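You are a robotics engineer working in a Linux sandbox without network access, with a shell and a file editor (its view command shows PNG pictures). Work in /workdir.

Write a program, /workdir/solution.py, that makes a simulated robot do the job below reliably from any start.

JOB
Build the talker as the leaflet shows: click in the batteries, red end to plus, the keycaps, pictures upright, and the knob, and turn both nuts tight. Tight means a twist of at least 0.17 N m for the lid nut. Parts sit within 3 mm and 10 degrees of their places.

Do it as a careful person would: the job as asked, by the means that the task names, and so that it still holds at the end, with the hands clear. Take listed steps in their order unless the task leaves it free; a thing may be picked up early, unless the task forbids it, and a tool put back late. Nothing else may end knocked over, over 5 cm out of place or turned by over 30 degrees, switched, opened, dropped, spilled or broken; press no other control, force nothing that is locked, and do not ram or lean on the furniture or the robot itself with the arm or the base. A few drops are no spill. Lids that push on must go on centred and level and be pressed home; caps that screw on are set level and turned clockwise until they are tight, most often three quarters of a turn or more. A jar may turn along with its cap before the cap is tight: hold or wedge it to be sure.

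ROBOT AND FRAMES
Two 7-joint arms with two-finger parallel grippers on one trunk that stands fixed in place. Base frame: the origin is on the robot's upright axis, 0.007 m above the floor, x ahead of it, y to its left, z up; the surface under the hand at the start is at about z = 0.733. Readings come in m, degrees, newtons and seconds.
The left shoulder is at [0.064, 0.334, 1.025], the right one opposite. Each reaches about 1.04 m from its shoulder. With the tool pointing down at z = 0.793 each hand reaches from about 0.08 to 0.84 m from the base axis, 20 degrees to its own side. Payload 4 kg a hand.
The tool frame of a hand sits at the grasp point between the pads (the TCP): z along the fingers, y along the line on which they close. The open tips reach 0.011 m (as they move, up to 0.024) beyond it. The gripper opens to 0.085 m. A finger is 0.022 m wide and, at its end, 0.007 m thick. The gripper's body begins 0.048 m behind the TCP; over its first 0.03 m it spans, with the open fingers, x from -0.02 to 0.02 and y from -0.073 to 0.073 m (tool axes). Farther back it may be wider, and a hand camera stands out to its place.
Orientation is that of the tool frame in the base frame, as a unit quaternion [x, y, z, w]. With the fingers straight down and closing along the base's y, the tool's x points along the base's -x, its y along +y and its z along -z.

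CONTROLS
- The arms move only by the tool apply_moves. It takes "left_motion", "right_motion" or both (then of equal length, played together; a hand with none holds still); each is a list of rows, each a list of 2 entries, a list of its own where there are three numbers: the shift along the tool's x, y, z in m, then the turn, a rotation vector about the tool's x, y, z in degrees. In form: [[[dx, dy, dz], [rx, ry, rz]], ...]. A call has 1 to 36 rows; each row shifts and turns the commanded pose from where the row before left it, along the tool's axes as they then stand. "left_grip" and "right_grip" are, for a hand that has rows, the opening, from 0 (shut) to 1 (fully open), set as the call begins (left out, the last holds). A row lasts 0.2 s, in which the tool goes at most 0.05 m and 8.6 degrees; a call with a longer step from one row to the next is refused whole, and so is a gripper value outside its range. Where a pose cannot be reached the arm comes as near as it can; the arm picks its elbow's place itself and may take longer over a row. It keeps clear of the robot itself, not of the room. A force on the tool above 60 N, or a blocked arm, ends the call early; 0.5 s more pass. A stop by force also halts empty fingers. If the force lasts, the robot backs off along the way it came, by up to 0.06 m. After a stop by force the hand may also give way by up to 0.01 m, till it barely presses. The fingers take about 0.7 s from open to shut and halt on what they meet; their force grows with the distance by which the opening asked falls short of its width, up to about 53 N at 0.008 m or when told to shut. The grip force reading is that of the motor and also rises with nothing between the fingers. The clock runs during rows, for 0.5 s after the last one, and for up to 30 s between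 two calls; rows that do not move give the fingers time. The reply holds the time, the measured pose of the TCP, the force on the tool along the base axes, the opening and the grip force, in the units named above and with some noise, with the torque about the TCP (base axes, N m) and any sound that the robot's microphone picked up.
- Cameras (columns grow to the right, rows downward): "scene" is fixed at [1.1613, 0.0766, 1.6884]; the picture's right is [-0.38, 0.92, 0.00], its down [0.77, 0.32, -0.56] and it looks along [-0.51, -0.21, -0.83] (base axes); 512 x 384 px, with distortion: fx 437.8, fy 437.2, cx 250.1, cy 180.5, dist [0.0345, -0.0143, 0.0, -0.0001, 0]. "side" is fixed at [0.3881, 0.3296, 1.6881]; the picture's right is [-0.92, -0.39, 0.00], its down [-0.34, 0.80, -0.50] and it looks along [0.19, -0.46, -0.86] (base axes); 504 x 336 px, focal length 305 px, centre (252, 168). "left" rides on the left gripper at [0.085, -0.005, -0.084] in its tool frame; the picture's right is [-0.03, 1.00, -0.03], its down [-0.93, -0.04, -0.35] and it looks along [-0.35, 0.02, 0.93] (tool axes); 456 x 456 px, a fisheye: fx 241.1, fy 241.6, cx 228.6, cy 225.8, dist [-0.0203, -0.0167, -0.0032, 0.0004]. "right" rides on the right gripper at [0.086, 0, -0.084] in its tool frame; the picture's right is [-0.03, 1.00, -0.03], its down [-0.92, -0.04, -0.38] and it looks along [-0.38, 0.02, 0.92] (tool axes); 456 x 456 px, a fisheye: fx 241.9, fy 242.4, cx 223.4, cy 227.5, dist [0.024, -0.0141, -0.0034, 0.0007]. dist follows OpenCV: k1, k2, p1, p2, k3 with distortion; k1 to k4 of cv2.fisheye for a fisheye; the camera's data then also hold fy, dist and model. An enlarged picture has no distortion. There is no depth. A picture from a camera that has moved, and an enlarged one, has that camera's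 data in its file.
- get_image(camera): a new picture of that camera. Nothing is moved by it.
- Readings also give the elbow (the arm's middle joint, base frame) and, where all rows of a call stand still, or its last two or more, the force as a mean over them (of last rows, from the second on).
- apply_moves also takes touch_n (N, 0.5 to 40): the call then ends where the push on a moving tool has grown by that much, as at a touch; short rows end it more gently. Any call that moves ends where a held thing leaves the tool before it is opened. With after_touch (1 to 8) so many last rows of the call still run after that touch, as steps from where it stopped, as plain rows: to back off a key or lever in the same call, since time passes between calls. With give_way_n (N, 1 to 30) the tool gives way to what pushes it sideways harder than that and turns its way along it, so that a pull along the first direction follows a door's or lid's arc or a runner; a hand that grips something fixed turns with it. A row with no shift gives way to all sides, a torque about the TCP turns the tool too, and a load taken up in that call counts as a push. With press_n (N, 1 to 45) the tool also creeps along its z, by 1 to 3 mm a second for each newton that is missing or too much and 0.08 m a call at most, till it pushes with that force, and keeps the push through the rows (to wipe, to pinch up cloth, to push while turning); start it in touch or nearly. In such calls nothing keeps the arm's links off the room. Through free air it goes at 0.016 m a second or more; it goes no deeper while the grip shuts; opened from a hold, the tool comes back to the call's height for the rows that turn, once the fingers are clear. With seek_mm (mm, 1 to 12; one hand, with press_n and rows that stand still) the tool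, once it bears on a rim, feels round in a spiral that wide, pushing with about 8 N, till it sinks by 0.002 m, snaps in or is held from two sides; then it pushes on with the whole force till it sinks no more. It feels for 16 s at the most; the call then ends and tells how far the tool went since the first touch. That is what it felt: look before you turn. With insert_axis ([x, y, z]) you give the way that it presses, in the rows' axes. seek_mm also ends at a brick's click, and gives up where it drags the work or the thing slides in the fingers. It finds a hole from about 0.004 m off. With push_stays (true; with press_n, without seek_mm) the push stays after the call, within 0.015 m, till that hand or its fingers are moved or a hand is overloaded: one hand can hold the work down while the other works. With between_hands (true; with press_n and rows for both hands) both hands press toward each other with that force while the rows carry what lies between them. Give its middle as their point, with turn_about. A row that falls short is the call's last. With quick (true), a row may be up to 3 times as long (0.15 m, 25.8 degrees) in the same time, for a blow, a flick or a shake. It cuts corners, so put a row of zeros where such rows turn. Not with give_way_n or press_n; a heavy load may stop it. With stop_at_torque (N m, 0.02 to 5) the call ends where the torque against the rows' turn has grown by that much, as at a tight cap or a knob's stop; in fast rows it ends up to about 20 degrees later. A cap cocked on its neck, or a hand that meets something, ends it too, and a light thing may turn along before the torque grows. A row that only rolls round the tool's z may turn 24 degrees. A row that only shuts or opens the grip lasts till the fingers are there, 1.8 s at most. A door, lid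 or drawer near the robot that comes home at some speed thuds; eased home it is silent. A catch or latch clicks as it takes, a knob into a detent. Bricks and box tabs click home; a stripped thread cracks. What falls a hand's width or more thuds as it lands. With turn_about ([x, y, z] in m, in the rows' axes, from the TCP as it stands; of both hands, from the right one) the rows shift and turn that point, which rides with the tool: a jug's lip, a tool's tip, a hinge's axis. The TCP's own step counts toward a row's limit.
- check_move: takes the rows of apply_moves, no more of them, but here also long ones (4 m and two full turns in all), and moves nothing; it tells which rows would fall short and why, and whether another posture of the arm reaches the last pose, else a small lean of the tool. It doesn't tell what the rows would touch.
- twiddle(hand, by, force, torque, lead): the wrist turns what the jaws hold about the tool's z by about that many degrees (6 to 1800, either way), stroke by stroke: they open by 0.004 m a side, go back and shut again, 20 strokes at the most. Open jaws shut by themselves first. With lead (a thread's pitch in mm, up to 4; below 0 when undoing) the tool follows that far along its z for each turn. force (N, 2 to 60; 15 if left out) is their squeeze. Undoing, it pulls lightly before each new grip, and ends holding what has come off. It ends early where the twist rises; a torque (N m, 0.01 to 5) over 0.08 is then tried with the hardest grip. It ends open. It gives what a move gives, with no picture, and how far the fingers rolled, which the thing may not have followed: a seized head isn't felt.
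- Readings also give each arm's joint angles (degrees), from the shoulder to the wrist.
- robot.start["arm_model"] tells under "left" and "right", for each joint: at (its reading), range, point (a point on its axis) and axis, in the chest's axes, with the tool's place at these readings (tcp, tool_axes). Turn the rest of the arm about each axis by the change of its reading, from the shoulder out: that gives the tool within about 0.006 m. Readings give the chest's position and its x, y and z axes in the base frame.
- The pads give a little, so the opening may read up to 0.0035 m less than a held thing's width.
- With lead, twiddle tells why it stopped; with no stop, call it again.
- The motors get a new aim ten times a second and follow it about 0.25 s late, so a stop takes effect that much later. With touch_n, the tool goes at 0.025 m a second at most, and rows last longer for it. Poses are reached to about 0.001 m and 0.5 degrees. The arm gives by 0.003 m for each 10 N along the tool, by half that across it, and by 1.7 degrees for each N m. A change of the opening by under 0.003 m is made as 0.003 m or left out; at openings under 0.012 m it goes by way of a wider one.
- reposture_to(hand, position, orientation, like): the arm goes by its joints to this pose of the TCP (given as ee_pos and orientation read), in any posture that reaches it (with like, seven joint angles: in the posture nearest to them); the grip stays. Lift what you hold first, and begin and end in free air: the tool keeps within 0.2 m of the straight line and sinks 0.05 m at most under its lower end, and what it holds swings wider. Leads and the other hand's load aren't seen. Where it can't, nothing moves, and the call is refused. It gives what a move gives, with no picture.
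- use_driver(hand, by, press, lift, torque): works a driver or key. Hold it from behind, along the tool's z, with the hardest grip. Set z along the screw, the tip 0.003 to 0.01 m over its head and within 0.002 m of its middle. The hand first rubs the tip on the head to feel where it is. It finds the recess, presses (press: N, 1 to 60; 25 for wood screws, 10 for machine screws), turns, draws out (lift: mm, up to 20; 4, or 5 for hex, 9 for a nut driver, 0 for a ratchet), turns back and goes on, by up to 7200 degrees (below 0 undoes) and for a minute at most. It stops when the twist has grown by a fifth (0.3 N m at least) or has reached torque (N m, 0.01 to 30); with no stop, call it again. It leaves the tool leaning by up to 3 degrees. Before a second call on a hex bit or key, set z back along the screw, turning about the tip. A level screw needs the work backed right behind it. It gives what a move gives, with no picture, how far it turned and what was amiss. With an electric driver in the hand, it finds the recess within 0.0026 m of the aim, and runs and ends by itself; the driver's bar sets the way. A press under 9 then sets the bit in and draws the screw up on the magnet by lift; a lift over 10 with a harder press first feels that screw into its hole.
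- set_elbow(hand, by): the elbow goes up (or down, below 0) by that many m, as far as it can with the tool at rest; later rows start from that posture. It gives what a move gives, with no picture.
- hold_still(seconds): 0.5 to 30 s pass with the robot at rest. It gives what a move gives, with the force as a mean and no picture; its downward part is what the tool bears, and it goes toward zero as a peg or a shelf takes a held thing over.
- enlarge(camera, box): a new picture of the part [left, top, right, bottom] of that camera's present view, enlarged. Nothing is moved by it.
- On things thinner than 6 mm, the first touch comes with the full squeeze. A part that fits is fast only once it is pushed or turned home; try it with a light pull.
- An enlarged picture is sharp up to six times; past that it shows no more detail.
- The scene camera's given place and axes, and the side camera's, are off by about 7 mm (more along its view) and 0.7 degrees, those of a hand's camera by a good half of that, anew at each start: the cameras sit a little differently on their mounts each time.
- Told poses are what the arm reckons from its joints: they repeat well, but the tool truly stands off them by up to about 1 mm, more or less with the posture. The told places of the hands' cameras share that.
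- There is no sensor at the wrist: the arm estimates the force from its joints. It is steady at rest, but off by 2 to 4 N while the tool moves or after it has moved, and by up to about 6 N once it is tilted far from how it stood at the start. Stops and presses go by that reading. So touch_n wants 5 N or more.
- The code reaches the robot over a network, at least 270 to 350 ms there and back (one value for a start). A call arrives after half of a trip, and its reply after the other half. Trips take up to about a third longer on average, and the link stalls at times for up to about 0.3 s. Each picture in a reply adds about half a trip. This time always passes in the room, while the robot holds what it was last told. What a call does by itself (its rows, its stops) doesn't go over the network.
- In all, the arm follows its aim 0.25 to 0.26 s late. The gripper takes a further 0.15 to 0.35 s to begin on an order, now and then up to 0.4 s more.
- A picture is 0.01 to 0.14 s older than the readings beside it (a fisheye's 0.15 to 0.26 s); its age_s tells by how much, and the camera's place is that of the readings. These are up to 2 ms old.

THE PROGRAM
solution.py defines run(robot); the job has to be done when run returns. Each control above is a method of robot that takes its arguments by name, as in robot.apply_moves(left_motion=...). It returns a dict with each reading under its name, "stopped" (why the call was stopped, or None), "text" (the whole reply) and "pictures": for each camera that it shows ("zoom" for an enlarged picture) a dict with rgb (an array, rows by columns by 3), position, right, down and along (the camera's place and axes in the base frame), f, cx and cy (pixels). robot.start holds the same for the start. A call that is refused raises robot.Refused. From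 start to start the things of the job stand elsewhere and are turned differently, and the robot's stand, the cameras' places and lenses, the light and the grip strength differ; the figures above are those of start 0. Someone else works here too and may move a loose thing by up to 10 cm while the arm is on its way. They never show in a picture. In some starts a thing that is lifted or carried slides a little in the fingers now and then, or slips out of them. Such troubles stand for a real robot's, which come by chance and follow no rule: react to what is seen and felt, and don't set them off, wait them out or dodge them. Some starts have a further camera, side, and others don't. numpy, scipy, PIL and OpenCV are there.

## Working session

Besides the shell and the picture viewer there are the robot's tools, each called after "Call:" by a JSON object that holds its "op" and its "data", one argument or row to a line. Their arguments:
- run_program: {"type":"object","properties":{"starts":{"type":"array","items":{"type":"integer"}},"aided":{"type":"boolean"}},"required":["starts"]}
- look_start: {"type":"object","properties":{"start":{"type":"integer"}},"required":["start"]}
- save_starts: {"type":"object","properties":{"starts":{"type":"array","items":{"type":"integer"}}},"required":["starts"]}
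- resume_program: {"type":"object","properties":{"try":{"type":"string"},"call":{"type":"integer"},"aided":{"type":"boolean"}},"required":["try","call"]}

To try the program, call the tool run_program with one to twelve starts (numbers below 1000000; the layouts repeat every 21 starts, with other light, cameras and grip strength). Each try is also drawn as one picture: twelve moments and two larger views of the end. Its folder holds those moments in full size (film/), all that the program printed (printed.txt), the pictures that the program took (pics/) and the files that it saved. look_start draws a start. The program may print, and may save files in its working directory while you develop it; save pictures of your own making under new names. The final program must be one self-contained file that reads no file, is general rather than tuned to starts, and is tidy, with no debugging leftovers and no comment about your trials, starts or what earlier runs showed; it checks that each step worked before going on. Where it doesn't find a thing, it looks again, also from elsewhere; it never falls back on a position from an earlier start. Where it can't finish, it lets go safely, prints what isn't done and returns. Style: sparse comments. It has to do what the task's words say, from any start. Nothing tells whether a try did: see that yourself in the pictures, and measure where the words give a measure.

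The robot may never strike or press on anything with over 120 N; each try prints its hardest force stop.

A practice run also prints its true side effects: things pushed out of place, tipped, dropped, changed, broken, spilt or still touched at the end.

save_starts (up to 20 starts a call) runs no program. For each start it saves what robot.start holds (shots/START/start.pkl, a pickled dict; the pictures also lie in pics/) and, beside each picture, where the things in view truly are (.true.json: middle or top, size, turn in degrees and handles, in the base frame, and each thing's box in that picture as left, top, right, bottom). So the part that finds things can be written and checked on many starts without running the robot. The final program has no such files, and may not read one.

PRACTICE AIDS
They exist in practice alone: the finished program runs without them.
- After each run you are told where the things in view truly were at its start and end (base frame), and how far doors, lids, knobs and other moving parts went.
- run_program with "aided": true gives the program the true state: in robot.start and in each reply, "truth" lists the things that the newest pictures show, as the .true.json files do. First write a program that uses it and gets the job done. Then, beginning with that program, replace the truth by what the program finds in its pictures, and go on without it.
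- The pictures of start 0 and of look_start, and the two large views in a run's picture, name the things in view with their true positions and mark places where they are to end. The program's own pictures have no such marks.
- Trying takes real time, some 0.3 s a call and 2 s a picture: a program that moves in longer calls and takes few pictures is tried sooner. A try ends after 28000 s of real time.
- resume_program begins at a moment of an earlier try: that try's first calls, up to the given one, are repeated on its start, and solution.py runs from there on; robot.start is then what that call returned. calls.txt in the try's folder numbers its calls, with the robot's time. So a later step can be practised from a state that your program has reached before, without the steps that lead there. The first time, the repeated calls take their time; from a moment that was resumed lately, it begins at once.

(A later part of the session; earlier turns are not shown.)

```bash
cd /workdir; cat src/80_job*; cat dev/adv.py dev/x26.py dev/x27.py; cat build.py
```

```text
# ---------------------------------------------------------------- the job

HOVER = 45
CLICK_FORCE = 38
FREE_THREAD = 1400  # a nut runs about this far before it meets the lid
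NUT_OPENING = 32

Load = namedtuple('Load', 'part grasp')


def in_turn(choices, count):
    return choices[count % len(choices)]


class Builder(Planner):
    def __init__(self, robot):
        super().__init__(robot)
        self.troubles = Trouble, robot.Refused
        self.handled = None

    def take(self, arm, part, grasp):
        self.handled = part
        self.travel(arm, raised(part.pose @ grasp.pose, HOVER), grasp.width + 2 * PICK_GAP)
        fallen = part.toppled or self.is_perched(part)
        if not fallen:
            self.sight(arm, part)
        hand = part.pose @ grasp.pose
        if arm.lower(raised(hand, HOVER - 8), hand) > (6 if fallen else 3):
            raise Trouble(f'the fingers met something above the {part.name}')
        arm.grip(0)
        if not max(grasp.width - 4, 1) < arm.width < grasp.width + (8 if fallen else 3):
            raise Trouble(f'the fingers missed the {part.name}')
        arm.held = inv(arm.pose) @ part.pose

    def lift(self, arm, part, grasp):
        self.take(arm, part, grasp)
        arm.load, part.wound = Load(part, grasp), 0
        arm.go(raised(arm.pose, 20), rest=0)

    def aim(self, arm, goal):
        """The tool pose that brings the held part to the goal."""
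        shape, pose = arm.load.part.shape, arm.pose @ arm.held
        if shape.round:
            goal = flat(*goal[:3, 3], yaw_of(pose))
        if tilt_of(pose) < (1 if shape.big else 5):
            pose = levelled(pose, pose[2, 3])
        return goal @ inv(pose) @ arm.pose

    def set_down(self, arm, place, grasp, margin=None):
        part, leeway = arm.load.part, 14
        self.travel(arm, raised(place @ grasp.pose, 25), margin=margin)
        with contextlib.suppress(Trouble):
            arm.find_load()
            leeway = 7
        hand = self.aim(arm, place)
        if arm.lower(raised(hand, 18), raised(hand, -0.5)) > leeway:
            self.clutter = np.vstack([self.clutter, moved(place, part.shape.tops)])
            raise Trouble(f'something lies where the {part.name} was to be set down')
        part.pose = place
        arm.let_go(PICK_GAP)

    def shift(self, part, case_pose, lane=None, margin=None):
        picks = self.holds(part, part.pose)
        place, holds = self.stopover(part, picks, case_pose, lane)
        arm, first, last = self.choose(part, picks, holds)
        self.lift(arm, part, first)
        self.set_down(arm, place, last, margin)

    def slide_case(self, part):
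        case = self.case
        place, lane, blockers = self.best_lane(part)
        for other in blockers:
            self.shift(other, place, lane)
        arm, grasp, _ = self.choose(case, self.holds(case, case.pose), self.holds(case, place))
        self.take(arm, case, grasp)
        arm.move(place @ inv(arm.held), speed=50, touch_n=15)
        case.pose = self.on_table(case, arm.pose @ arm.held)
        arm.let_go(PICK_GAP)
        self.sight(arm, case)

    def seat_of(self, part):
        return self.case.pose @ part.seat

    def seat(self, arm, grasp):
        part = arm.load.part
        for _ in range(3):
            self.travel(arm, raised(self.seat_of(part) @ grasp.pose, part.entry + 22))
            arm.find_load()
            if part.shape is not LID:
                self.sight(arm, self.case)
            hand = self.aim(arm, self.seat_of(part))
            arm.clicked = False
            arm.lower(raised(hand, part.entry + 18), raised(hand, -2))
            for options in ({}, {'seek_mm': 3}):
                if part.shape is not CELL and arm.pose[2, 3] > hand[2, 3] + 3.3 and not arm.clicked:
                    arm.bear_down(**options)
            if arm.clicked or arm.pose[2, 3] < hand[2, 3] + (8 if part.shape is CELL else 4):
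                return
            arm.rise(25)
        raise Trouble(f'the {part.name} does not go into its place')

    def click_in(self, arm, part):
        """Presses the held part home; where the fingers slide on it, pushes on its middle instead."""
        axes, arm.load = arm.pose[:3, :3], None
        if not arm.clicked:
            arm.press(CLICK_FORCE)
        arm.let_go(SEAT_GAP)
        heel = np.clip(120 * axes[2, 0], -10, 10)
        for x, y in ((0, 0), (3, 0), (-3, 0), (0, 2), (0, -2)):
            if not arm.clicked:
                self.sight(arm, self.case)
                top = moved(self.seat_of(part), (0, 0, part.shape.bounds[1, 2]))
                hand = frame(top, axes) @ flat(heel + x, y, -tip_depth(0))
                arm.grip(0)
                arm.lower(raised(hand, 15), hand)
                arm.press(CLICK_FORCE + 2)
                arm.rise()
        if not arm.clicked:
            raise Trouble(f'the {part.name} does not click')
        self.count_in(part, part.seat)

    def straddle(self, arm, part, grasp):
        """Brings the open fingers down round a nut that sits on its stud."""
        self.travel(arm, raised(self.seat_of(part) @ grasp.pose, 35), NUT_OPENING, margin=12)
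        self.sight(arm, self.case)
        hand = self.seat_of(part) @ grasp.pose
        if arm.lower(raised(hand, 25), raised(hand, -1.5)) > 5:
            raise Trouble('the fingers met something above the nut')

    def follow_case(self, arm, part):
        """Finds the case after a stroke on a nut; tells whether it has turned along."""
        before = self.case.pose
        for angle in range(0, STROKE + 1, 10):
            with contextlib.suppress(Trouble):
                pose = arm.find(self.case, before @ part.seat @ flat(yaw=-angle) @ inv(part.seat), LYING)
                if abs(six_of(inv(before) @ pose)).max() > 2:
                    self.case.pose = self.on_table(self.case, pose)
                return yaw_of(inv(pose) @ before) > 4
        raise Trouble('the case has moved')

    def run_down(self, arm, part, grasp):
        for _ in range(60):
            stroke = 10 if part.wound >= FREE_THREAD else STROKE
            stopped = arm.twiddle(stroke)
            part.wound += stroke
            firm = self.follow_case(arm, part) or stopped
            arm.go(raised(self.seat_of(part) @ grasp.pose, -1.5), width=NUT_OPENING, rest=0)
            if firm:
                return
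        raise Trouble('a nut does not meet the lid')

    def tighten(self, arm, part, grasp):
        arm.load = None
        self.run_down(arm, part, grasp)
        for _ in range(3):
            slick = arm.wrench()
            dragged = self.follow_case(arm, part)
            self.straddle(arm, part, grasp)
            if dragged or not slick:
                break
        stopped = arm.twiddle(8)
        arm.rise()
        if not (self.follow_case(arm, part) or stopped):
            raise Trouble('a nut is still loose')

    def inspect(self, arm, part):
        """Looks whether the part sits right, if need be from several sides."""
        whole = Part('talker', self.case.shape.joined(part.shape, part.seat))
        arm.grip(OPEN)
        for eye in itertools.chain([arm], self.tour(self.seat_of(part)[:3, 3], 240, 4)):
            with contextlib.suppress(Trouble):
                case = eye.find(whole, self.case.pose, LYING)
                pose = inv(case) @ eye.find(part, case @ part.seat, *((LOOSE, 8) if part.shape.big else (SEATED,)))
                off = six_of(inv(part.seat) @ pose)
                if (max(norm(off[:3]), case[2, 3] - self.height) < (2.8 if part.shape.big else 2.2)
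                        and norm(off[3:5 if part.shape.round else 6]) < 1.5):
                    self.case.pose = self.on_table(self.case, case)
                    self.count_in(part, levelled(pose, part.seat[2, 3]) if part.shape.big else part.seat)
                    return
        raise Trouble(f'the {part.name} does not sit right')

    def count_in(self, part, pose):
        """From here on the part is a piece of the case."""
        self.loose.remove(part)
        self.fitted.append(part)
        grips = self.case.grasps
        if part.shape is LID:
            grips = [grasp._replace(pose=pose @ grasp.pose) for grasp in part.grasps]
        self.case.shape = self.case.shape.joined(part.shape, pose)
        self.case.forms = {self.case.shape: grips}
        if part.shape is BOARD:
            for other in self.loose[:len(KEYS)]:
                other.seat = pose @ inv(BOARD_SEAT) @ other.seat

    def is_on_stud(self, part):
        return part.shape is NUT and apart(part.pose, self.seat_of(part)) < 3.5

    def advance(self, part):
        """Does the next thing that it takes to get the part into its place."""
        picks, seats = self.holds(part, part.pose), self.seat_holds(part, self.case.pose)
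        arm, first, last = self.choose(part, seats if self.is_on_stud(part) else picks, seats)
        if self.is_on_stud(part):
            self.straddle(arm, part, last)
            self.fasten(arm, part, last)
        elif least(seats) > DETOUR:
            self.slide_case(part)
        elif least(picks + kept(part, seats)) >= least(picks) + least(seats) + DETOUR:
            self.shift(part, self.case.pose)
        else:
            if part.shape is LID:  # once in the hand, it hides the case
                self.travel(arm, raised(self.seat_of(part) @ last.pose, HOVER), OPEN)
                self.sight(arm, self.case)
            self.lift(arm, part, first)
            self.seat(arm, last)
            self.fasten(arm, part, last)

    def fasten(self, arm, part, grasp):
        if part.clicks:
            self.click_in(arm, part)
            return
        if part.shape is NUT:
            self.tighten(arm, part, grasp)
        else:
            arm.let_go(SEAT_GAP)
        self.inspect(arm, part)

    def share_out(self):
        """Of two like parts, gives each seat the one that is easier to bring there."""
        twins = self.loose[:2]
        if len(twins) == 2 and twins[0].shape is twins[1].shape and not self.is_perched(twins[0]):
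            picks = [self.holds(part, part.pose) for part in twins]
            seats = [kept(part, self.seat_holds(part, self.case.pose)) for part in twins]
            costs = least(np.array(picks)[:, None] + seats).clip(0, 2 * AWKWARD)
            if costs[::-1].trace() < costs.trace():
                twins[0].pose, twins[1].pose = twins[1].pose, twins[0].pose

    def fit_next(self):
        part = self.loose[0]
        for _ in range(5):
            self.share_out()
            self.advance(part)
            if part in self.fitted:
                return
        raise Trouble(f'there is no way to bring the {part.name} to its place')

    def clear_hands(self):
        for arm in self.arms:
            load, arm.load = arm.load, None
            if load:
                arm.grip(0)
            if load and arm.width > 5:
                arm.load = load
                arm.rise(25)
                picks = self.only(arm, *load)
                place, holds = self.stopover(load.part, picks, self.case.pose)
                self.set_down(arm, place, self.choose(load.part, picks, holds)[2], margin=30)
            elif arm.pose[2, 3] < self.height + 130:
                arm.let_go(SEAT_GAP)

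    def examine(self, part):
        """Looks from several sides for a part near its last place, however it may lie."""
        guess, big, tops = self.on_table(part, part.pose), part.shape.big, self.obstacles(part)
        point = guess[:3, 3] + 25 * UP
        views = [arm.look(point, part.shape.radius + 90) for arm in self.tour(point, 340 if big else 260, 3)]
        taken = [other.shape.middle(other.pose if other in self.loose else self.seat_of(other))
                 for other in self.loose + self.fitted if other is not part and not (big or other.shape.big)]
        fits = [(CONFIRMED + 0.05, None, None)]
        for shape in part.forms if len(views) > 1 else ():
            for share, pose in fits_of_fallen(views, shape, guess, np.reshape(taken, (-1, 3))):
                below = tops[norm(tops[:, :2] - pose[:2, 3], axis=1) < shape.radius + 3, 2]
                hovers = pose[2, 3] - shape.rest > below.max(initial=self.height) + 5
                fits.append((share - shape.doubt - 0.15 * hovers - tilt_of(pose) / 400, shape, pose))
        _, shape, pose = best_of(fits)
        if shape:
            part.shape, part.pose, part.searches = shape, pose, 0
            if not self.is_perched(part):
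                part.pose = self.on_table(part, shape.laid_flat(pose))
        return bool(shape)

    def tip(self, part, goal):
        """Takes a toppled part with the hand tilted one way and sets it down tilted the other way."""
        arm, grasp, hand = self.righting(part, goal)
        self.lift(arm, part, grasp)
        self.travel(arm, hand)
        clearance = moved(hand @ arm.held, part.shape.edges[:, :3])[:, 2].min() - self.height
        arm.lower(raised(hand, -clearance - 1))
        arm.let_go(12)

    def stand_up(self, part):
        self.handled = part
        for extra in (0, 0, 6, 6, -6, -6, 0, 0):
            if not self.examine(part):
                break
            if not part.toppled:
                return
            self.tip(part, part.shape.goal + extra)
        raise Trouble(f'the {part.name} has toppled over')

    def recover(self):
        """Empties the hands, finds everything anew, and stands what has fallen on the bare table."""
        self.clear_hands()
        part, things = self.handled, [self.case, *self.loose]
        found = part in self.loose and self.examine(part)
        if part in self.loose and not found:
            part.shape = in_turn(list(part.forms), part.searches)
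            part.searches += 1
        missing = self.survey([other for other in things if not (found and other is part)])
        if part in missing and part in self.loose:  # it may lie on one of the big things
            part.pose = in_turn([other.pose for other in things if other.shape.big], part.searches - 1)
        if part in missing or self.loose[0] in missing:
            self.handled = part if part in missing else self.loose[0]
            raise Trouble(f'not to be seen: {names(missing)}')
        for other in self.loose:
            if other.toppled:
                self.stand_up(other)
        if found and self.is_perched(part) and not self.is_on_stud(part):
            self.shift(part, self.case.pose, margin=30)

    def persist(self, step, remedy=None):
        for attempt in range(10):
            try:
                if attempt and remedy:
                    remedy()
                step()
                return
            except self.troubles as trouble:
                print(f'Trying again: {trouble}')
        raise Trouble('ten tries did not do it')

    def build(self):
        self.persist(self.calibrate)
        self.persist(self.take_stock)
        while self.loose:
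            self.persist(self.fit_next, self.recover)


def run(robot):
    builder = Builder(robot)
    try:
        builder.build()
        print('The talker is built.')
    except Trouble as trouble:
        print(f'Giving up: {trouble}. Not fitted: {names(builder.loose)}.')
        with contextlib.suppress(*builder.troubles):
            builder.clear_hands()
    for arm in builder.arms:
        with contextlib.suppress(*builder.troubles):
            builder.park(arm)
# ---- dev only: true advance of the nuts
def _nut_angle(arm):
    TRUTH.clear()
    for cam in (arm.side,'scene'):
        if not any('nut' in k for k in TRUTH) or 'talker lid' not in TRUTH: arm.robot.get_image(camera=cam)
    N=[t for k,v in TRUTH.items() if 'nut' in k for t in v if norm(np.array(t['centre'][:2])*1e3-arm.pose[:2,3])<15]
    return TRUTH['talker lid'][0]['yaw']-N[0]['yaw'] if N and 'talker lid' in TRUTH else np.nan
_rd=Builder.run_down;_wr=Arm.wrench;_A=[0]
def rd(self,arm,part,grasp):
    _rd(self,arm,part,grasp);_A[0]=_nut_angle(arm)
def wr(self):
    y=yaw_of(self.pose);s=_wr(self)
    builtins.print(f'slick {s} turn {wrap(y-yaw_of(self.pose)):.0f} adv {wrap(_nut_angle(self)-_A[0]):.0f}');return s
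Builder.run_down=rd;Arm.wrench=wr
class Lab:
    def __init__(s,robot):
        s.robot=robot;s.side=min(('left','right'),key=lambda k:robot.start[k+'_ee_pos'][2])
        s.arm=Arm(robot,s.side);s.home=s.arm.pose.copy();s.h0=s.home.copy();s.first=None;s.tr()
    def tr(s):
        TRUTH.clear()
        for cam in (s.side,'scene'):
            if not any('nut' in k for k in TRUTH) or 'talker lid' not in TRUTH: s.robot.get_image(camera=cam)
        n=min(sum([v for k,v in TRUTH.items() if 'nut' in k],[]),key=lambda t:norm(np.array(t['centre'][:2])*1e3-s.home[:2,3]))
        c=TRUTH['talker lid'][0];now=np.r_[np.array(n['centre'][:2])*1e3,c['yaw']-n['yaw'],c['yaw']]
        if s.first is None: s.first=now
        d=now-s.first;s.home[:2,3]=s.h0[:2,3]+d[:2]
        return f"adv {wrap(d[2]):.0f} (lid {d[3]:.0f} xy {d[0]:.0f} {d[1]:.0f})"
    def at(s,pose,w=32):
        a=s.arm;a.aim=a.pose
        a.play([[[0,0,-0.01],[0,0,0]]]*5);a.aim=a.pose
        a.go(raised(pose,22),width=w,rest=3);a.lower(pose)
    def reset(s):
        s.at(s.home@flat(yaw=25));s.arm.grip(0);s.arm.play([STILL]*3+[[[0,0,0],[0,0,-2]]]*7,press_n=6);s.arm.grip(32)
        return s.tr()
def roll(a,n): return [[[0,0,0],[0,0,a]]]*n
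def run(robot):
    L=Lab(Spy(robot));a=L.arm
    for k in range(3):
        y=yaw_of(a.pose);s=a.wrench();print(s,'turn',round(wrap(y-yaw_of(a.pose))),L.tr())
        if k<2: a.go(raised(L.home,22),width=32);a.lower(L.home)
import glob,sys,os
src=os.environ.get('SRC','/workdir/src')
fs=sorted(glob.glob(src+'/*.py'))+['/workdir/dev/'+f for f in sys.argv[1:]]
s='\n\n'.join(open(f).read().rstrip()+'\n' for f in fs)
compile(s,'solution.py','exec')
open('/workdir/solution.py','w').write(s);print(len(s.splitlines()),'lines')
```

```bash
cd /workdir; cat dev/dbg.py dev/wrap.py dev/skip.py dev/lg.sh dev/sm.sh; ls runs | tail -40; ls runs/071_start9; cat runs/071_start9/printed.txt | tail -60
```

```text
# ---- dev only
import pickle,time,re,builtins
np.set_printoptions(suppress=True,precision=2,linewidth=200)
def ps(T): return f"[{T[0,3]:.2f} {T[1,3]:.2f} {T[2,3]:.2f} yaw {yaw_of(T):.2f} tilt {min(tilt_of(T),180-tilt_of(T)):.2f}]"
def log(*a):
    with open('log.txt','a') as f: builtins.print(*a,file=f)
def shape_name(sh):
    if isinstance(sh,Toppled): return f'T{tilt_of(sh.turn):.0f}_{len(sh.barrels)}'
    for k,v in {**globals(),**KEYCAPS}.items():
        if v is sh: return k
    return 'other'
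_T0=time.time();_N=[0];_Z=[0];_CALL=[0]
def overlay(v,shape,T,txt):
    im=v.rgb.copy()
    e=shape.seen_from(moved(inv(T),v.eye));P=moved(T,e[:,:3]);P=P[v.shows(P)]
    for u in v.project(P): cv2.circle(im,(int(u[0]*16),int(u[1]*16)),12,(255,0,255),-1,cv2.LINE_AA,4)
    cv2.putText(im,txt,(4,16),0,.5,(255,255,0),1)
    return im
_locate=View.locate
def locate(self,shape,guess,reach,swing,slack=LYING):
    q,T=_locate(self,shape,guess,reach,swing,slack)
    if _QUIET[0] or self.size[0]>1000: return q,T
    _LG[0]=guess;_N[0]+=1;n=shape_name(shape)
    log(f'   fit{_N[0]} {n} q={q:.2f}',ps(T),'d',six_of(inv(guess)@T))
    cv2.imwrite(f'fit{_N[0]:03d}_{n}.jpg',overlay(self,shape,T,f'{_N[0]} {n} {q:.2f}')[...,::-1],[1,92])
    with open('fits.pkl','ab') as f: pickle.dump(dict(n=_N[0],shape=n,call=self.call,fix=inv(self.told)@self.pose,screens=self.screens,guess=guess,reach=reach,swing=swing,slack=slack,q=q,T=T),f)
    return q,T
View.locate=locate
_QUIET=[0];_hunt=View.hunt
def hunt(self,shape,*a):
    _QUIET[0]=1;q,T=_hunt(self,shape,*a);_QUIET[0]=0
    log(f'   hunt {shape_name(shape)} q={q:.2f}',ps(T));return q,T
View.hunt=hunt
_sweep=View.sweep
def sweep(self,shape,*a):
    was=_QUIET[0];_QUIET[0]=1;fits=_sweep(self,shape,*a);_QUIET[0]=was
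    q,T=best_of(fits) if shape is CASE else max(fits,key=lambda fit: fit[0] - norm((fit[1] - _LG[0])[:3, 3] * (0.04, 0.04, 0.02)))
    if was: return fits
    log(f'   gauge q={q:.2f}',ps(T),'d',six_of(inv(_LG[0])@T))
    if self.size[0]<1000: cv2.imwrite(f'fit{_N[0]:03d}_g.jpg',overlay(self,shape,T,f'{_N[0]} g {q:.2f}')[...,::-1],[1,92])
    return fits
_LG=[np.eye(4)]
View.sweep=sweep
_ff=fits_of_fallen
def fits_of_fallen(views,shape,guess,taken):
    t=time.time();_QUIET[0]=1;F=_ff(views,shape,guess,taken);q,T=max(F+[(0,guess)],key=lambda f:f[0]-tilt_of(f[1])/400);_QUIET[0]=0
    _N[0]+=1;n=shape_name(shape)
    key={'CELL':'battery','NUT':'nut','KNOB':'knob','SPEAKER':'speaker','LID':'talker lid','BOARD':'board'}.get(n,n+' keycap')
    if n[0]=='T': key=_KEY[0]
    _KEY[0]=key
    tr=[(np.round(np.array(t['centre'])*1e3),t['yaw'],t.get('tilt')) for k,v in TRUTH.items() if key in k and 'rest' not in k for t in v]
    tr=sorted(tr,key=lambda t:norm(t[0][:2]-guess[:2,3]))[:1]
    log(f'   rum{_N[0]} {n} v{len(views)} q={q:.2f}',ps(T),'guess',guess[:3,3].round(),'truth',*(tr[0] if tr else ()),f'{time.time()-t:.0f}s')
    cv2.imwrite(f'rum{_N[0]:03d}_{n}.jpg',np.hstack([overlay(v,shape,T,f'{_N[0]} {n} {q:.2f}') for v in views])[...,::-1],[1,92])
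    with open('rums.pkl','ab') as f: pickle.dump(dict(n=_N[0],shape=n,views=[dict(call=v.call,fix=inv(v.told)@v.pose,screens=v.screens) for v in views],guess=guess,taken=taken,q=q,T=T,truth=tr),f)
    return F
_KEY=['']
_vinit=View.__init__
def vinit(self,picture,*a,**k):
    _vinit(self,picture,*a,**k);self.call=picture.get('call')
View.__init__=vinit
TRUTH={};MAXT=6000
class Spy:
    def __init__(s,robot):
        s._r=robot;s.start=robot.start;s.Refused=robot.Refused;s.note(robot.start)
    def note(s,o):
        if o.get('truth'):
            for n in {t['name'] for t in o['truth']}: TRUTH[n]=[t for t in o['truth'] if t['name']==n]
    def __getattr__(s,name):
        def f(**k):
            _CALL[0]+=1
            if time.time()-_T0>MAXT: raise RuntimeError('dev time abort')
            o=getattr(s._r,name)(**k);s.note(o)
            if name=='enlarge': o['pictures']['zoom']['call']=_Z[0];_Z[0]+=1
            h=k.get('hand') or ('left' if 'left_motion' in k else 'right')
            if h+'_ee_pos' in o:
                T=frame(np.array(o[h+'_ee_pos'])*1e3,Rotation.from_quat(o[h+'_orientation']).as_matrix())
                opt={a:(len(b) if 'motion' in a else b if isinstance(b,bool) else np.round(b,3).tolist()) for a,b in k.items() if a not in('hand','like','position','orientation')}
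                ex={a:b for a,b in o.items() if not a.startswith(('left_','right_','chest','left joints','right joints')) and a not in('text','time_s','truth','pictures') and b}
                log(_CALL[0],o['time_s'],f'({time.time()-_T0:.0f})',name[:5],h[0],*[f'{a.split("_")[-1] if a.startswith(h) else a}={b}' for a,b in opt.items()],ps(T),'F',o[h+'_ft_force'],'M',o[h+'_wrist_torque'],'w',round(o[h+'_width']*1e3,1),o[h+'_finger_force'],'j3,7',o[h+'_joint angles'][2],o[h+'_joint angles'][6],*np.round(o[h+'_elbow'][:2],3),ex or '',[l for l in o['text'].split('\n') if ':' not in l and l.strip()] or '')
            return o
        return f
def true_pose(t,z): return flat(t['centre'][0]*1e3,t['centre'][1]*1e3,z,t['yaw'])

_scan=Arm.scan;_S=[0]
def scan(self):
    v=_scan(self);_S[0]+=1
    cv2.imwrite(f'scan{_S[0]}.png',v.rgb[...,::-1])
    pickle.dump(dict(side=self.side,told=v.told,fix=self.mount_error,f=v.focal,c=v.centre+.5,screens=v.screens),open(f'scan{_S[0]}.pkl','wb'))
    log('scan',_S[0],f'({time.time()-_T0:.0f})')
    return v
Arm.scan=scan
# ---- dev only: run with logging
import builtins,traceback
def print(*a):
    builtins.print(*a);log('PRINT',*a)
    _TR.append(a)
    if len(_TR)>=MAXTR: raise RuntimeError('dev abort')
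_TR=[];MAXTR=6
for _n in ('take','set_down','slide_case','seat','click_in','straddle','examine','tighten','inspect','clear_hands','survey','calibrate','tip','shift'):
    if hasattr(Builder,_n):
        def _w(f,n=_n):
            def g(self,*a,**k):
                log('##',n,*[x.name if isinstance(x,Part) else x.side if isinstance(x,Arm) else f'spin{x.spin} tilt{x.tilt} w{x.width}' if isinstance(x,Grasp) else '' for x in a],f'call {_CALL[0]}')
                return f(self,*a,**k)
            return g
        setattr(Builder,_n,_w(getattr(Builder,_n)))
_advance=Builder.advance
def _adv(self,part):
    st={k:v for k,v in self.__dict__.items() if k!='arms'}
    def pk(p): return dict(pose=p.pose,seat=p.seat,name=p.name)
    st=dict(height=self.height,clutter=self.clutter,ground=self.ground.sides,airspace=self.airspace.sides,first_yaw=self.first_yaw,
            case=self.case.pose,loose=[pk(p) for p in self.loose],fitted=list(_FITTED),mounts=[a.mount_error for a in self.arms])
    pickle.dump(st,open(f'state_{_CALL[0]:04d}.pkl','wb'))
    log(f'#### advance {part.name} call {_CALL[0]}')
    return _advance(self,part)
Builder.advance=_adv
_FITTED=[];_joined=Shape.joined
def _j(self,other,pose):
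    _FITTED.append(pose);return _joined(self,other,pose)
Shape.joined=_j
_run=run
def run(robot):
    try: _run(Spy(robot))
    except Exception: builtins.print(traceback.format_exc()[-600:] if len(_TR)<MAXTR else "dev abort")
# ---- dev only: no nut run-down
def _tg(self,arm,part,grasp):
    arm.load=None;arm.twiddle(STROKE)
    with contextlib.suppress(Trouble): self.sight(arm,self.case)
    arm.rise()
Builder.tighten=_tg
_insp=Builder.inspect
Builder.inspect=lambda self,arm,part:self.count_in(part,part.seat) if part.shape is NUT else _insp(self,arm,part)
#!/bin/bash
sed -e 's/ j3,7 [-0-9. ]*/ /' -e 's/apply \([rl]\) /\1 /' -e 's/motion=//' -e 's/insert_axis=[^]]*]//' -e 's/ ([0-9]*)//' -e 's/ M \[[^]]*\]//' -e 's/\([0-9]\.[0-9]\)[0-9] /\1 /g' -e 's/\([0-9]\.[0-9]\)[0-9]\]/\1]/g' -e 's/ yaw / y/' -e 's/ tilt / t/' -e 's/,//g' -e 's/  */ /g' /workdir/runs/$1_start$2/log.txt | sed -e "s/{'stopped': \"stopped in row \([0-9]*\)[^\"]*as was asked[^\"]*\" 'stopped[^\"]*\"[^\"]*\"/{STOP\1/" -e "s/'stopped': \"stopped in row \([0-9]*\)[^\"]*as was asked[^\"]*\"/STOP\1/" | cut -c1-220
#!/bin/bash
# summary of odd things in runs
for d in /workdir/runs/$1_start${2:-*}; do echo "== $(basename $d)"; python3 - <<PY
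import re,glob
ctx=''
for l in open('$d/log.txt'):
    l=l.strip()
    if l.startswith('## '): ctx=l[3:]
    m=re.search(r'q=([\d.]+)',l);o=None
    if l.startswith('PRINT'): o=l[:170]
    elif l.startswith(('## slide','## push','## right','## retr')): o=' '
    elif 'seek' in l: o='seek '+l[l.find('{'):][30:110]
    elif 'repos' in l and 'calib' not in ctx: o=l[:40]
    elif "'heard'" in l and 'snap' not in l: o=l[l.find("'heard"):][:50]
    elif l.startswith('rum'): o=re.sub(' +',' ',l)
    elif 'touch_n=40' in l: o='push '+('snap' if 'snap' in l else 'NO SNAP')
    elif 'blocked' in l or 'reach' in l: o=l[:12]+l[l.find('{'):][:110]
    elif m and not l.startswith('hunt') and 'calib' not in ctx:
        d=[float(x) for x in l[l.rfind('[')+1:-1].split()]
        if float(m[1])<.55 or (l.startswith('gauge') and max(map(abs,d))>2.6) or (not ctx.startswith('take') and max(map(abs,d[:3]))>3.5): o=re.sub(' +',' ',l[:l.find('[')]+l[l.rfind('d ['):])
    if o: print(' ',ctx,'|',o)
PY
done
050_start1
050_start13
050_start2
050_start3
050_start8
051_start1
051_start10
051_start16
051_start20
051_start5
052_start7
053_start7
054_start7
055_start7
056_start7
057_start10
057_start14
057_start18
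057_start4
057_start6
057_start9
058_start7
059_start7
060_start9
061_start11
062_start11
063_start11
064_start11
065_start9
066_start9
067_start9
068_start11
069_start9
070_start11
071_start15
071_start202
071_start206
071_start4
071_start6
071_start9
calls.txt
film
film.png
fit000_g.jpg
fit001_CASE.jpg
fit001_g.jpg
fit002_CASE.jpg
fit002_g.jpg
fit003_CASE.jpg
fit003_g.jpg
fit004_CASE.jpg
fit004_g.jpg
fit005_CASE.jpg
fit005_g.jpg
fit006_CASE.jpg
fit006_g.jpg
fit007_CASE.jpg
fit007_g.jpg
fit008_CASE.jpg
fit008_g.jpg
fit009_CELL.jpg
fit010_CELL.jpg
fit010_g.jpg
fit011_CASE.jpg
fit012_CELL.jpg
fit013_CELL.jpg
fit013_g.jpg
fit014_CELL.jpg
fit015_CELL.jpg
fit015_g.jpg
fit016_other.jpg
fit017_SPEAKER.jpg
fit018_SPEAKER.jpg
fit018_g.jpg
fit019_other.jpg
fit020_other.jpg
fit021_SPEAKER.jpg
fit022_BOARD.jpg
fit023_BOARD.jpg
fit023_g.jpg
fit024_other.jpg
fit025_other.jpg
fit026_BOARD.jpg
fit026_g.jpg
fit027_more.jpg
fit028_g.jpg
fit028_more.jpg
fit029_other.jpg
fit030_drink.jpg
fit031_drink.jpg
fit031_g.jpg
fit032_other.jpg
fit033_eat.jpg
fit034_eat.jpg
fit034_g.jpg
fit035_other.jpg
fit036_yes.jpg
fit037_g.jpg
fit037_yes.jpg
fit038_yes.jpg
fit039_g.jpg
fit039_yes.jpg
fit040_other.jpg
fit041_no.jpg
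fit042_g.jpg
fit042_no.jpg
fit043_other.jpg
fit044_help.jpg
fit045_g.jpg
fit045_help.jpg
fit046_other.jpg
fit047_other.jpg
fit048_LID.jpg
fit049_LID.jpg
fit049_g.jpg
fit050_other.jpg
fit051_LID.jpg
fit051_g.jpg
fit052_NUT.jpg
fit053_NUT.jpg
fit053_g.jpg
fit054_NUT.jpg
fit055_NUT.jpg
fit055_g.jpg
fit056_other.jpg
fit057_other.jpg
fit058_other.jpg
fit059_other.jpg
fit060_other.jpg
fit061_other.jpg
fit062_other.jpg
fit063_other.jpg
fit064_other.jpg
fit065_other.jpg
fit066_other.jpg
fit067_other.jpg
fit068_other.jpg
fit069_other.jpg
fit070_other.jpg
fit071_other.jpg
fit072_other.jpg
fit073_other.jpg
fit074_other.jpg
fit075_other.jpg
fit076_other.jpg
fit077_other.jpg
fit078_other.jpg
fit079_other.jpg
fit080_other.jpg
fit081_other.jpg
fit082_other.jpg
fit083_other.jpg
fit084_other.jpg
fit085_other.jpg
fit086_other.jpg
fit087_other.jpg
fit088_other.jpg
fit089_other.jpg
fit090_other.jpg
fit091_other.jpg
fit092_other.jpg
fit093_other.jpg
fit094_other.jpg
fit095_other.jpg
fit096_other.jpg
fit097_NUT.jpg
fit098_NUT.jpg
fit099_NUT.jpg
fit099_g.jpg
fit100_other.jpg
fit101_other.jpg
fit102_other.jpg
fit103_other.jpg
fit104_other.jpg
fit105_other.jpg
fit106_other.jpg
fit107_other.jpg
fit108_other.jpg
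fit109_other.jpg
fit110_other.jpg
fit111_other.jpg
fit112_other.jpg
fit113_other.jpg
fit114_other.jpg
fit115_other.jpg
fit116_other.jpg
fit117_other.jpg
fit118_other.jpg
fit119_other.jpg
fit120_other.jpg
fit121_other.jpg
fit122_other.jpg
fit123_other.jpg
fit124_other.jpg
fit125_other.jpg
fit126_other.jpg
fit127_other.jpg
fit128_other.jpg
fit129_other.jpg
fit130_other.jpg
fit131_other.jpg
fit132_other.jpg
fit133_other.jpg
fit134_other.jpg
fit135_other.jpg
fit136_other.jpg
fit137_other.jpg
fit138_other.jpg
fit139_other.jpg
fit140_NUT.jpg
fit141_KNOB.jpg
fit142_KNOB.jpg
fit142_g.jpg
fit143_other.jpg
fit144_other.jpg
fits.pkl
log.txt
pics
printed.txt
scan1.pkl
scan1.png
scan2.pkl
scan2.png
solution.py
state_0053.pkl
state_0065.pkl
state_0076.pkl
state_0089.pkl
state_0103.pkl
state_0118.pkl
state_0130.pkl
state_0142.pkl
state_0153.pkl
state_0164.pkl
state_0177.pkl
state_0188.pkl
state_0199.pkl
state_0214.pkl
state_0225.pkl
state_0368.pkl
state_0507.pkl
slick True turn 23 adv 12
slick True turn 24 adv 17
slick True turn 24 adv 19
slick True turn 24 adv 7
slick True turn 23 adv 9
slick True turn 23 adv 8
The talker is built.
```

```bash
cd /workdir; cat src/20_shapes.py | sed -n 1,240p | grep -n -i -A8 "NUT" | head -80; cat src/50_parts.py
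```

```text
229:NUT = Shape((24, 24), 12, [circle(0, 0, 22.85, 11.9, 72, 0, 18, 0.35), circle(0, 0, 6.6, 12, 28)], [],
230-            drum(0, 0, 24, 0, 11.7), period=20)
231-KNOB = Shape((26, 26), 17, [circle(0, 0, 23.7, 17, 72, 0, 12, 0.45),
232-                            circle(0, 0, 25.0, 16.3, 72, 0, 12, 0.45)], [],
233-             drum(0, 0, 26, 0, 16.2), period=30)
# ---------------------------------------------------------------- the parts and how to hold them

TILTS = (0, 8, -8, 15, -15, 22, -22, 29, -29, 36, 43, 50)
ENDS, SIDES, AROUND = range(0, 360, 180), range(0, 360, 90), range(0, 360, 30)
SEAT_GAP, PICK_GAP = 2.5, 6.0
STROKE = 50  # the fingers can turn a nut this far without meeting a keycap
BOARD_SEAT, LID_SEAT = flat(0, BOARD_Y, 11.7), flat(z=12.4)

Grasp = namedtuple('Grasp', 'pose width spin tilt')


def grasps(tip, width, spins, spots=((0, 0),)):
    """Tool poses in the part's frame, with the fingers' lowest corners at the height tip."""
    found = []
    for spot, spin, tilt in itertools.product(spots, spins, TILTS):
        heel = 11 * np.sin(np.radians(tilt))
        pose = flat(*spot, tip, spin) @ tool((heel, 0, abs(heel)), 0, tilt) @ flat(z=-tip_depth(width))
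        found.append(Grasp(pose, width, spin, tilt))
    return found


def toppled_forms(shape):
    """The other ways in which a part can come to lie after a fall, each with its grasps."""
    if shape is NUT:
        holes = [circle(0, 0, 6.6, z, 20) for z in (0, 12)]
        return {Toppled(90, 6, holes, barrels=[(23.2, 0.2, 11.8)]): grasps(3, 24, ENDS)}
    if shape is KNOB:
        body = dict(pivot=8, barrels=[(25.1, 0.2, 16.5)])
        return {Toppled(180, edges=[circle(0, 0, 7, 0, 24, 1)], **body, goal=95, doubt=-0.14): grasps(3, 25.5, AROUND),
                Toppled(90, edges=[circle(0, 0, 7, 0, 36)], **body): grasps(3, 25.5, ENDS)}
    if shape is SPEAKER:
        body = dict(pivot=16, edges=[circle(0, 0, 33.85, 21, 48)], barrels=[(21.8, 0.5, 9), (37.6, 12, 20.5)])
        return {Toppled(180, **body, goal=90): grasps(12.5, 22, AROUND),
                Toppled(94, **body, doubt=0): grasps(10, 38, ENDS), Toppled(54, **body): grasps(8, 38, ENDS)}
    if shape in KEYCAPS.values():
        underside = [oblong(0, 0, 41, 41, 0, 2, corner=2.5), oblong(0, 0, 7.8, 7.8, 0, 1)]
        body = dict(pivot=5, edges=CAP_EDGES[:2] + underside, boxes=CAP_SOLIDS)
        return {Toppled(180, **body, goal=103): grasps(3, 41, SIDES), Toppled(101, **body): grasps(9, 41, ENDS)}
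    return {}


class Part:
    """Its seat is a pose in the case; higher than entry above that it touches nothing."""

    def __init__(self, name, shape, grasps=(), seat=None, entry=0, steepest=0, clicks=False):
        self.name, self.shape = name, shape
        self.forms = {shape: grasps, **toppled_forms(shape)}
        self.seat, self.entry, self.steepest, self.clicks = seat, entry, steepest, clicks
        self.pose = self.seatable = None
        self.wound = self.searches = 0

    @property
    def grasps(self):
        return self.forms[self.shape]

    @property
    def toppled(self):
        return isinstance(self.shape, Toppled)

    @property
    def tops(self):
        return moved(self.pose, self.shape.tops)

    def goes_in_with(self, grasp, tops):
        return (abs(grasp.tilt) <= self.steepest and (self.shape is not NUT or grasp.spin % 180 == 0)
                and overlap(self.seat @ grasp.pose, hand_boxes(grasp.width + 2 * SEAT_GAP), tops) < 0)


def names(parts):
    return ', '.join(part.name for part in parts)


def empty_case():
    return Part('case', CASE, grasps(7.5, 3.7, (0, 180), list(itertools.product((-50, 0, 50), (-88, 88))))
                + grasps(7.5, 3.7, (90, 270), list(itertools.product((-106, 106), (-55, 22)))))


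def parts_in_order():
    cell = grasps(-4.6, 14.1, (0, 180)) + grasps(-5.4, 49.7, (90, 270))
    handle = grasps(28.5, 14, (0, 180), [(0, 28)]) + grasps(24, 76, (90, 270), [(0, 28)])
    parts = [
        *(Part('battery', CELL, cell, flat(*slot, 17.45), entry=14, steepest=15, clicks=True) for slot in SLOTS),
        Part('speaker', SPEAKER, grasps(10, 38, AROUND), flat(*RING, 5.9), entry=10, steepest=36),
        Part('board', BOARD, grasps(4, 15.6, SIDES, SWITCHES[1::3]), BOARD_SEAT, entry=11, steepest=29),
        *(Part(f'{name} keycap', KEYCAPS[name], grasps(3.5, 36, SIDES), BOARD_SEAT @ flat(*switch, 12.3),
               entry=9, steepest=15, clicks=True) for name, switch in zip(KEYS, SWITCHES)),
        Part('lid', LID, handle, LID_SEAT, entry=24, steepest=43),
        *(Part('nut', NUT, grasps(3, 24, AROUND), flat(*stud, 34, STROKE / 2), entry=10) for stud in STUDS),
        Part('knob', KNOB, grasps(4.5, 25.5, AROUND), flat(*SHAFT, 33), entry=13, steepest=22, clicks=True)]
    tops = CASE.tops
    for part in parts:
        part.seatable = np.array([part.goes_in_with(grasp, tops) for grasp in part.grasps])
        tops = np.vstack([tops, moved(part.seat, part.shape.tops)])
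    return parts
```

```bash
cd /workdir; for s in 4 9; do echo == $s; dev/lg.sh 071 $s | grep -n -B6 -A5 "press_n=22" | cut -c1-200 | grep -v "fit\|enlar" | head -60; done; sed -n 1,3p runs/071_start4/calls.txt
```

```text
== 4
461-389 982.6 l 2 grip=0.376 [648.4 -1.0 805.3 y-62.2 t0.2] F [0.4 1.1 -1.7] w 32.0 0.0 
462-390 994.7 twidd l by=10 lead=1.0 torque=0.0 [648.2 -1.2 805.4 y-70.4 t0.1] F [0.1 0.7 0.7] w 36.0 0.1 {'stopped': 'the twist at the wrist rose to the torque asked for' 'fingers rolled': 1.0 'strok
464-392 997.4 l 1 grip=0.376 [648.1 -1.4 805.2 y-62.4 t0.1] F [0.4 -0.3 -1.7] w 32.0 0.0 
465-394 999.3 l 1 grip=0.0 [648.2 -1.4 805.4 y-62.4 t0.1] F [0.3 -0.1 -0.7] w 24.0 22.3 
466:395 1002.3 l press_n=22 10 [648.8 -1.9 803.2 y-62.4 t0.2] F [-8.8 4.9 20.6] w 24.0 22.1 
467-396 1003.5 l 1 [648.3 -4.2 802.2 y-85.0 t0.3] F [-4.2 3.0 18.7] w 23.6 21.5 
468-397 1005.4 l 1 grip=0.372 [648.1 -4.1 802.0 y-85.0 t0.3] F [1.6 2.7 -2.1] w 32.0 0.0 
469-398 1006.8 l 3 [648.2 -1.2 831.0 y-85.6 t0.3] F [0.6 0.6 -0.2] w 32.0 0.1 
471-## straddle left nut spin0 tilt0 w24 call 400
472-401 1010.5 l 6 grip=0.376 [648.9 -1.8 842.0 y-62.2 t0.3] F [1.2 0.0 -1.5] w 32.0 0.0 
474-403 1013.9 l touch_n=8 2 [648.7 -0.8 805.1 y-62.7 t0.3] F [0.5 0.3 -0.7] w 32.0 0.1 
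475-404 1015.4 l 1 grip=0.0 [648.5 -1.0 805.2 y-62.7 t0.3] F [-0.7 0.3 -0.5] w 23.6 21.7 
476:405 1018.3 l press_n=22 10 [649.0 -1.2 804.1 y-62.7 t0.1] F [-9.2 4.6 21.2] w 23.6 22.3 
477:406 1026.2 l press_n=22 stop_at_torque=0.6 19 [647.6 -6.3 802.0 y-99.9 t0.2] F [-8.6 -1.4 22.4] w 24.0 22.3 
478-407 1028.5 l 1 grip=0.376 [647.6 -6.3 802.0 y-100.1 t0.1] F [0.7 0.3 -1.9] w 32.0 0.0 
479-408 1029.9 l 3 [649.0 -1.1 828.4 y-100.5 t0.1] F [0.3 -0.5 -3.2] w 32.0 0.1 
481-## straddle left nut spin0 tilt0 w24 call 410
482-411 1033.9 l 8 grip=0.376 [648.9 -0.2 841.6 y-62.7 t0.2] F [0.7 0.3 -2.0] w 32.0 0.1 
--
596-519 1373.8 r 2 grip=0.376 [656.1 -188.4 805.0 y-62.6 t0.1] F [-0.8 -0.3 1.3] w 32.0 0.0 
597-520 1386.0 twidd r by=10 lead=1.0 torque=0.0 [656.1 -188.4 805.0 y-71.2 t0.1] F [-0.2 -0.5 1.0] w 36.0 0.1 {'stopped': 'the twist at the wrist rose to the torque asked for' 'strokes': 2} 
599-522 1388.7 r 1 grip=0.376 [655.8 -187.6 805.7 y-62.7 t0.2] F [-0.1 -1.0 1.2] w 32.0 0.0 
600-524 1390.7 r 1 grip=0.0 [655.8 -187.6 805.7 y-62.9 t0.2] F [0.7 -0.9 1.1] w 24.0 22.1 
601:525 1393.5 r press_n=22 10 [655.8 -187.5 805.6 y-62.7 t0.1] F [-7.9 -2.7 20.6] w 24.0 22.1 
602:526 1398.2 r press_n=22 stop_at_torque=0.6 19 [656.0 -188.2 802.6 y-84.7 t0.1] F [-0.3 -0.3 1.5] w 23.6 22.1 {'stopped': 'stopped in row 12 (right hand): the torque grew by the amount asked; the c
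603-527 1399.7 r 1 grip=0.372 [656.1 -188.1 802.7 y-84.5 t0.1] F [-0.7 -0.3 1.5] w 32.0 0.1 
604-528 1401.2 r 3 [656.6 -188.8 847.0 y-84.5 t0.1] F [-0.3 -1.1 1.3] w 32.0 0.0 
606-## straddle right nut spin0 tilt0 w24 call 530
607-531 1404.8 r 6 grip=0.376 [656.2 -188.0 841.9 y-62.6 t0.2] F [0.5 -1.1 2.4] w 32.0 0.0 
== 9
415-328 845.8 l 2 grip=0.376 [690.8 256.3 805.5 y-68.4 t0.1] F [-0.1 0.1 -0.6] w 32.0 0.0 
416-329 857.4 twidd l by=10 lead=1.0 torque=0.0 [690.3 256.2 805.7 y-70.7 t0.1] F [0.9 -0.5 0.0] w 35.6 0.1 {'stopped': 'the twist at the wrist rose to the torque asked for' 'strokes': 2} 
418-331 860.1 l 1 grip=0.376 [690.3 256.7 806.4 y-68.1 t0.1] F [1.5 -0.3 -0.2] w 31.6 0.1 
419-333 862.1 l 1 grip=0.0 [690.1 256.6 806.3 y-68.1 t0.1] F [1.1 -0.3 0.2] w 24.0 26.9 
420:334 864.9 l press_n=22 10 [690.9 256.1 803.4 y-68.1 t0.1] F [-7.3 0.3 22.2] w 24.0 27.2 
421-335 866.0 l 1 [690.4 254.2 803.5 y-91.2 t0.1] F [-7.1 -2.1 20.7] w 23.6 26.3 
422-336 868.3 l 1 grip=0.372 [690.3 254.2 803.4 y-91.3 t0.0] F [1.5 -1.5 -0.3] w 32.0 0.0 
423-337 869.7 l 3 [690.1 256.9 834.0 y-91.3 t0.1] F [0.3 -0.4 1.4] w 32.0 0.0 
425-## straddle left nut spin0 tilt0 w24 call 339
426-340 873.3 l 6 grip=0.376 [691.1 256.3 842.9 y-68.2 t0.1] F [1.5 -0.7 0.4] w 32.0 0.0 
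428-342 876.6 l touch_n=8 2 [690.7 257.4 805.8 y-68.2 t0.1] F [0.1 -1.0 1.0] w 32.0 0.1 
429-343 878.0 l 1 grip=0.0 [690.4 257.1 806.3 y-68.2 t0.4] F [-1.4 -0.4 1.6] w 24.0 27.2 
430:344 880.8 l press_n=22 10 [690.8 256.7 803.5 y-68.4 t0.2] F [-8.7 0.8 21.7] w 24.0 26.2 
431-345 882.0 l 1 [690.4 253.8 803.4 y-91.6 t0.1] F [-8.0 -1.7 20.7] w 24.0 26.3 
432-346 884.2 l 1 grip=0.376 [690.4 253.7 803.4 y-91.7 t0.1] F [1.3 0.3 -0.5] w 31.6 0.1 
433-347 885.7 l 3 [690.1 256.5 834.1 y-91.7 t0.1] F [0.9 0.0 0.0] w 31.6 0.1 
435-## straddle left nut spin0 tilt0 w24 call 349
436-350 889.3 l 6 grip=0.376 [691.0 257.4 842.6 y-68.2 t0.3] F [0.2 -0.6 -0.9] w 31.6 0.1 
438-352 892.5 l touch_n=8 2 [691.2 257.3 805.6 y-68.2 t0.3] F [0.2 -0.3 -0.3] w 31.6 0.2 
439-353 894.0 l 1 grip=0.0 [690.5 257.2 806.3 y-68.2 t0.3] F [-2.2 -0.6 1.7] w 24.0 26.8 
440:354 896.8 l press_n=22 10 [691.0 256.7 803.4 y-68.4 t0.1] F [-9.0 0.4 21.3] w 24.0 26.4 
441-355 897.9 l 1 [691.1 254.1 803.5 y-91.3 t0.1] F [-7.6 -3.9 20.4] w 24.0 26.4 
442-356 900.2 l 1 grip=0.376 [691.1 254.2 803.5 y-91.3 t0.1] F [1.0 -1.6 -0.4] w 31.6 0.0 
443-357 901.6 l 3 [691.1 257.3 833.0 y-91.7 t0.3] F [0.3 -1.0 -1.3] w 31.6 0.2 
445-## straddle left nut spin0 tilt0 w24 call 359
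--
559-467 1236.5 l 2 grip=0.376 [680.1 68.8 806.4 y-68.4 t0.2] F [0.9 0.9 -0.1] w 31.6 0.1 
560-468 1248.7 twidd l by=10 lead=1.0 torque=0.0 [679.0 68.2 806.9 y-77.5 t0.2] F [0.8 0.4 -1.1] w 35.6 0.0 {'stopped': 'the twist at the wrist rose to the torque asked for' 'fingers rolled': 1.0 'str
562-470 1251.4 l 2 grip=0.376 [679.0 69.3 806.2 y-67.9 t0.1] F [0.1 -1.8 -0.4] w 31.6 0.0 
563-472 1253.3 l 1 grip=0.0 [678.6 69.0 806.4 y-67.9 t0.1] F [-1.6 -1.5 0.3] w 24.0 26.6 
564:473 1256.1 l press_n=22 10 [679.0 68.1 803.5 y-67.9 t0.2] F [-9.4 1.5 21.4] w 24.0 26.8 
565-474 1257.2 l 1 [678.9 64.8 803.7 y-91.3 t0.2] F [-7.2 -1.0 20.3] w 23.6 26.9 
566-475 1259.1 l 1 grip=0.372 [679.8 65.2 802.9 y-91.3 t0.1] F [1.6 0.4 -0.7] w 31.6 0.1 
567-476 1260.5 l 3 [679.2 68.8 831.8 y-91.7 t0.2] F [0.2 0.5 0.0] w 31.6 0.1 
569-## straddle left nut spin0 tilt0 w24 call 478
570-479 1263.9 l 6 grip=0.376 [679.3 69.0 842.4 y-68.1 t0.2] F [0.2 -0.1 0.3] w 31.6 0.1 
572-481 1267.1 l touch_n=8 2 [678.1 68.6 805.1 y-68.2 t0.2] F [0.8 -0.3 -0.1] w 31.6 0.0 
573-482 1268.6 l 1 grip=0.0 [678.7 68.5 805.9 y-68.2 t0.2] F [2.8 0.0 0.1] w 23.6 26.5 
574:483 1271.4 l press_n=22 10 [678.9 67.7 803.5 y-68.2 t0.1] F [-4.4 2.8 21.5] w 23.6 26.9 
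575-484 1272.5 l 1 [678.6 63.6 803.7 y-91.3 t0.3] F [-2.9 -1.9 19.8] w 23.6 26.7 
576-485 1274.4 l 1 grip=0.372 [679.1 63.3 803.4 y-91.6 t0.2] F [0.7 -1.3 -0.2] w 31.6 0.0 
577-486 1275.8 l 3 [678.5 68.5 832.5 y-91.6 t0.3] F [0.9 0.1 -1.0] w 31.6 0.0 
579-## straddle left nut spin0 tilt0 w24 call 488
580-489 1279.3 l 6 grip=0.376 [679.1 67.8 842.4 y-68.8 t0.3] F [-0.3 0.3 -1.3] w 31.6 0.0 
582-491 1282.6 l touch_n=8 2 [678.9 68.1 805.6 y-68.8 t0.3] F [0.5 -0.1 0.6] w 31.6 0.0 
583-492 1284.0 l 1 grip=0.0 [679.3 68.1 806.9 y-68.6 t0.4] F [0.0 -0.1 0.0] w 23.6 27.1 
584:493 1286.8 l press_n=22 10 [679.5 67.1 803.4 y-68.6 t0.4] F [-7.7 3.1 22.0] w 23.6 27.3 
585-494 1288.0 l 1 [679.0 62.8 803.2 y-92.1 t0.4] F [-3.9 -3.0 19.0] w 23.6 26.8 
586-495 1290.3 l 1 grip=0.372 [679.0 62.8 803.2 y-92.1 t0.4] F [1.4 -0.5 -2.4] w 31.6 0.0 
587-496 1291.7 l 3 [678.2 67.5 831.5 y-92.1 t0.4] F [0.7 -1.4 -0.9] w 31.6 0.0 
589-## straddle left nut spin0 tilt0 w24 call 498
1 0.2 s get_image
2 0.8 s get_image
3 10.6 s reposture_to
```

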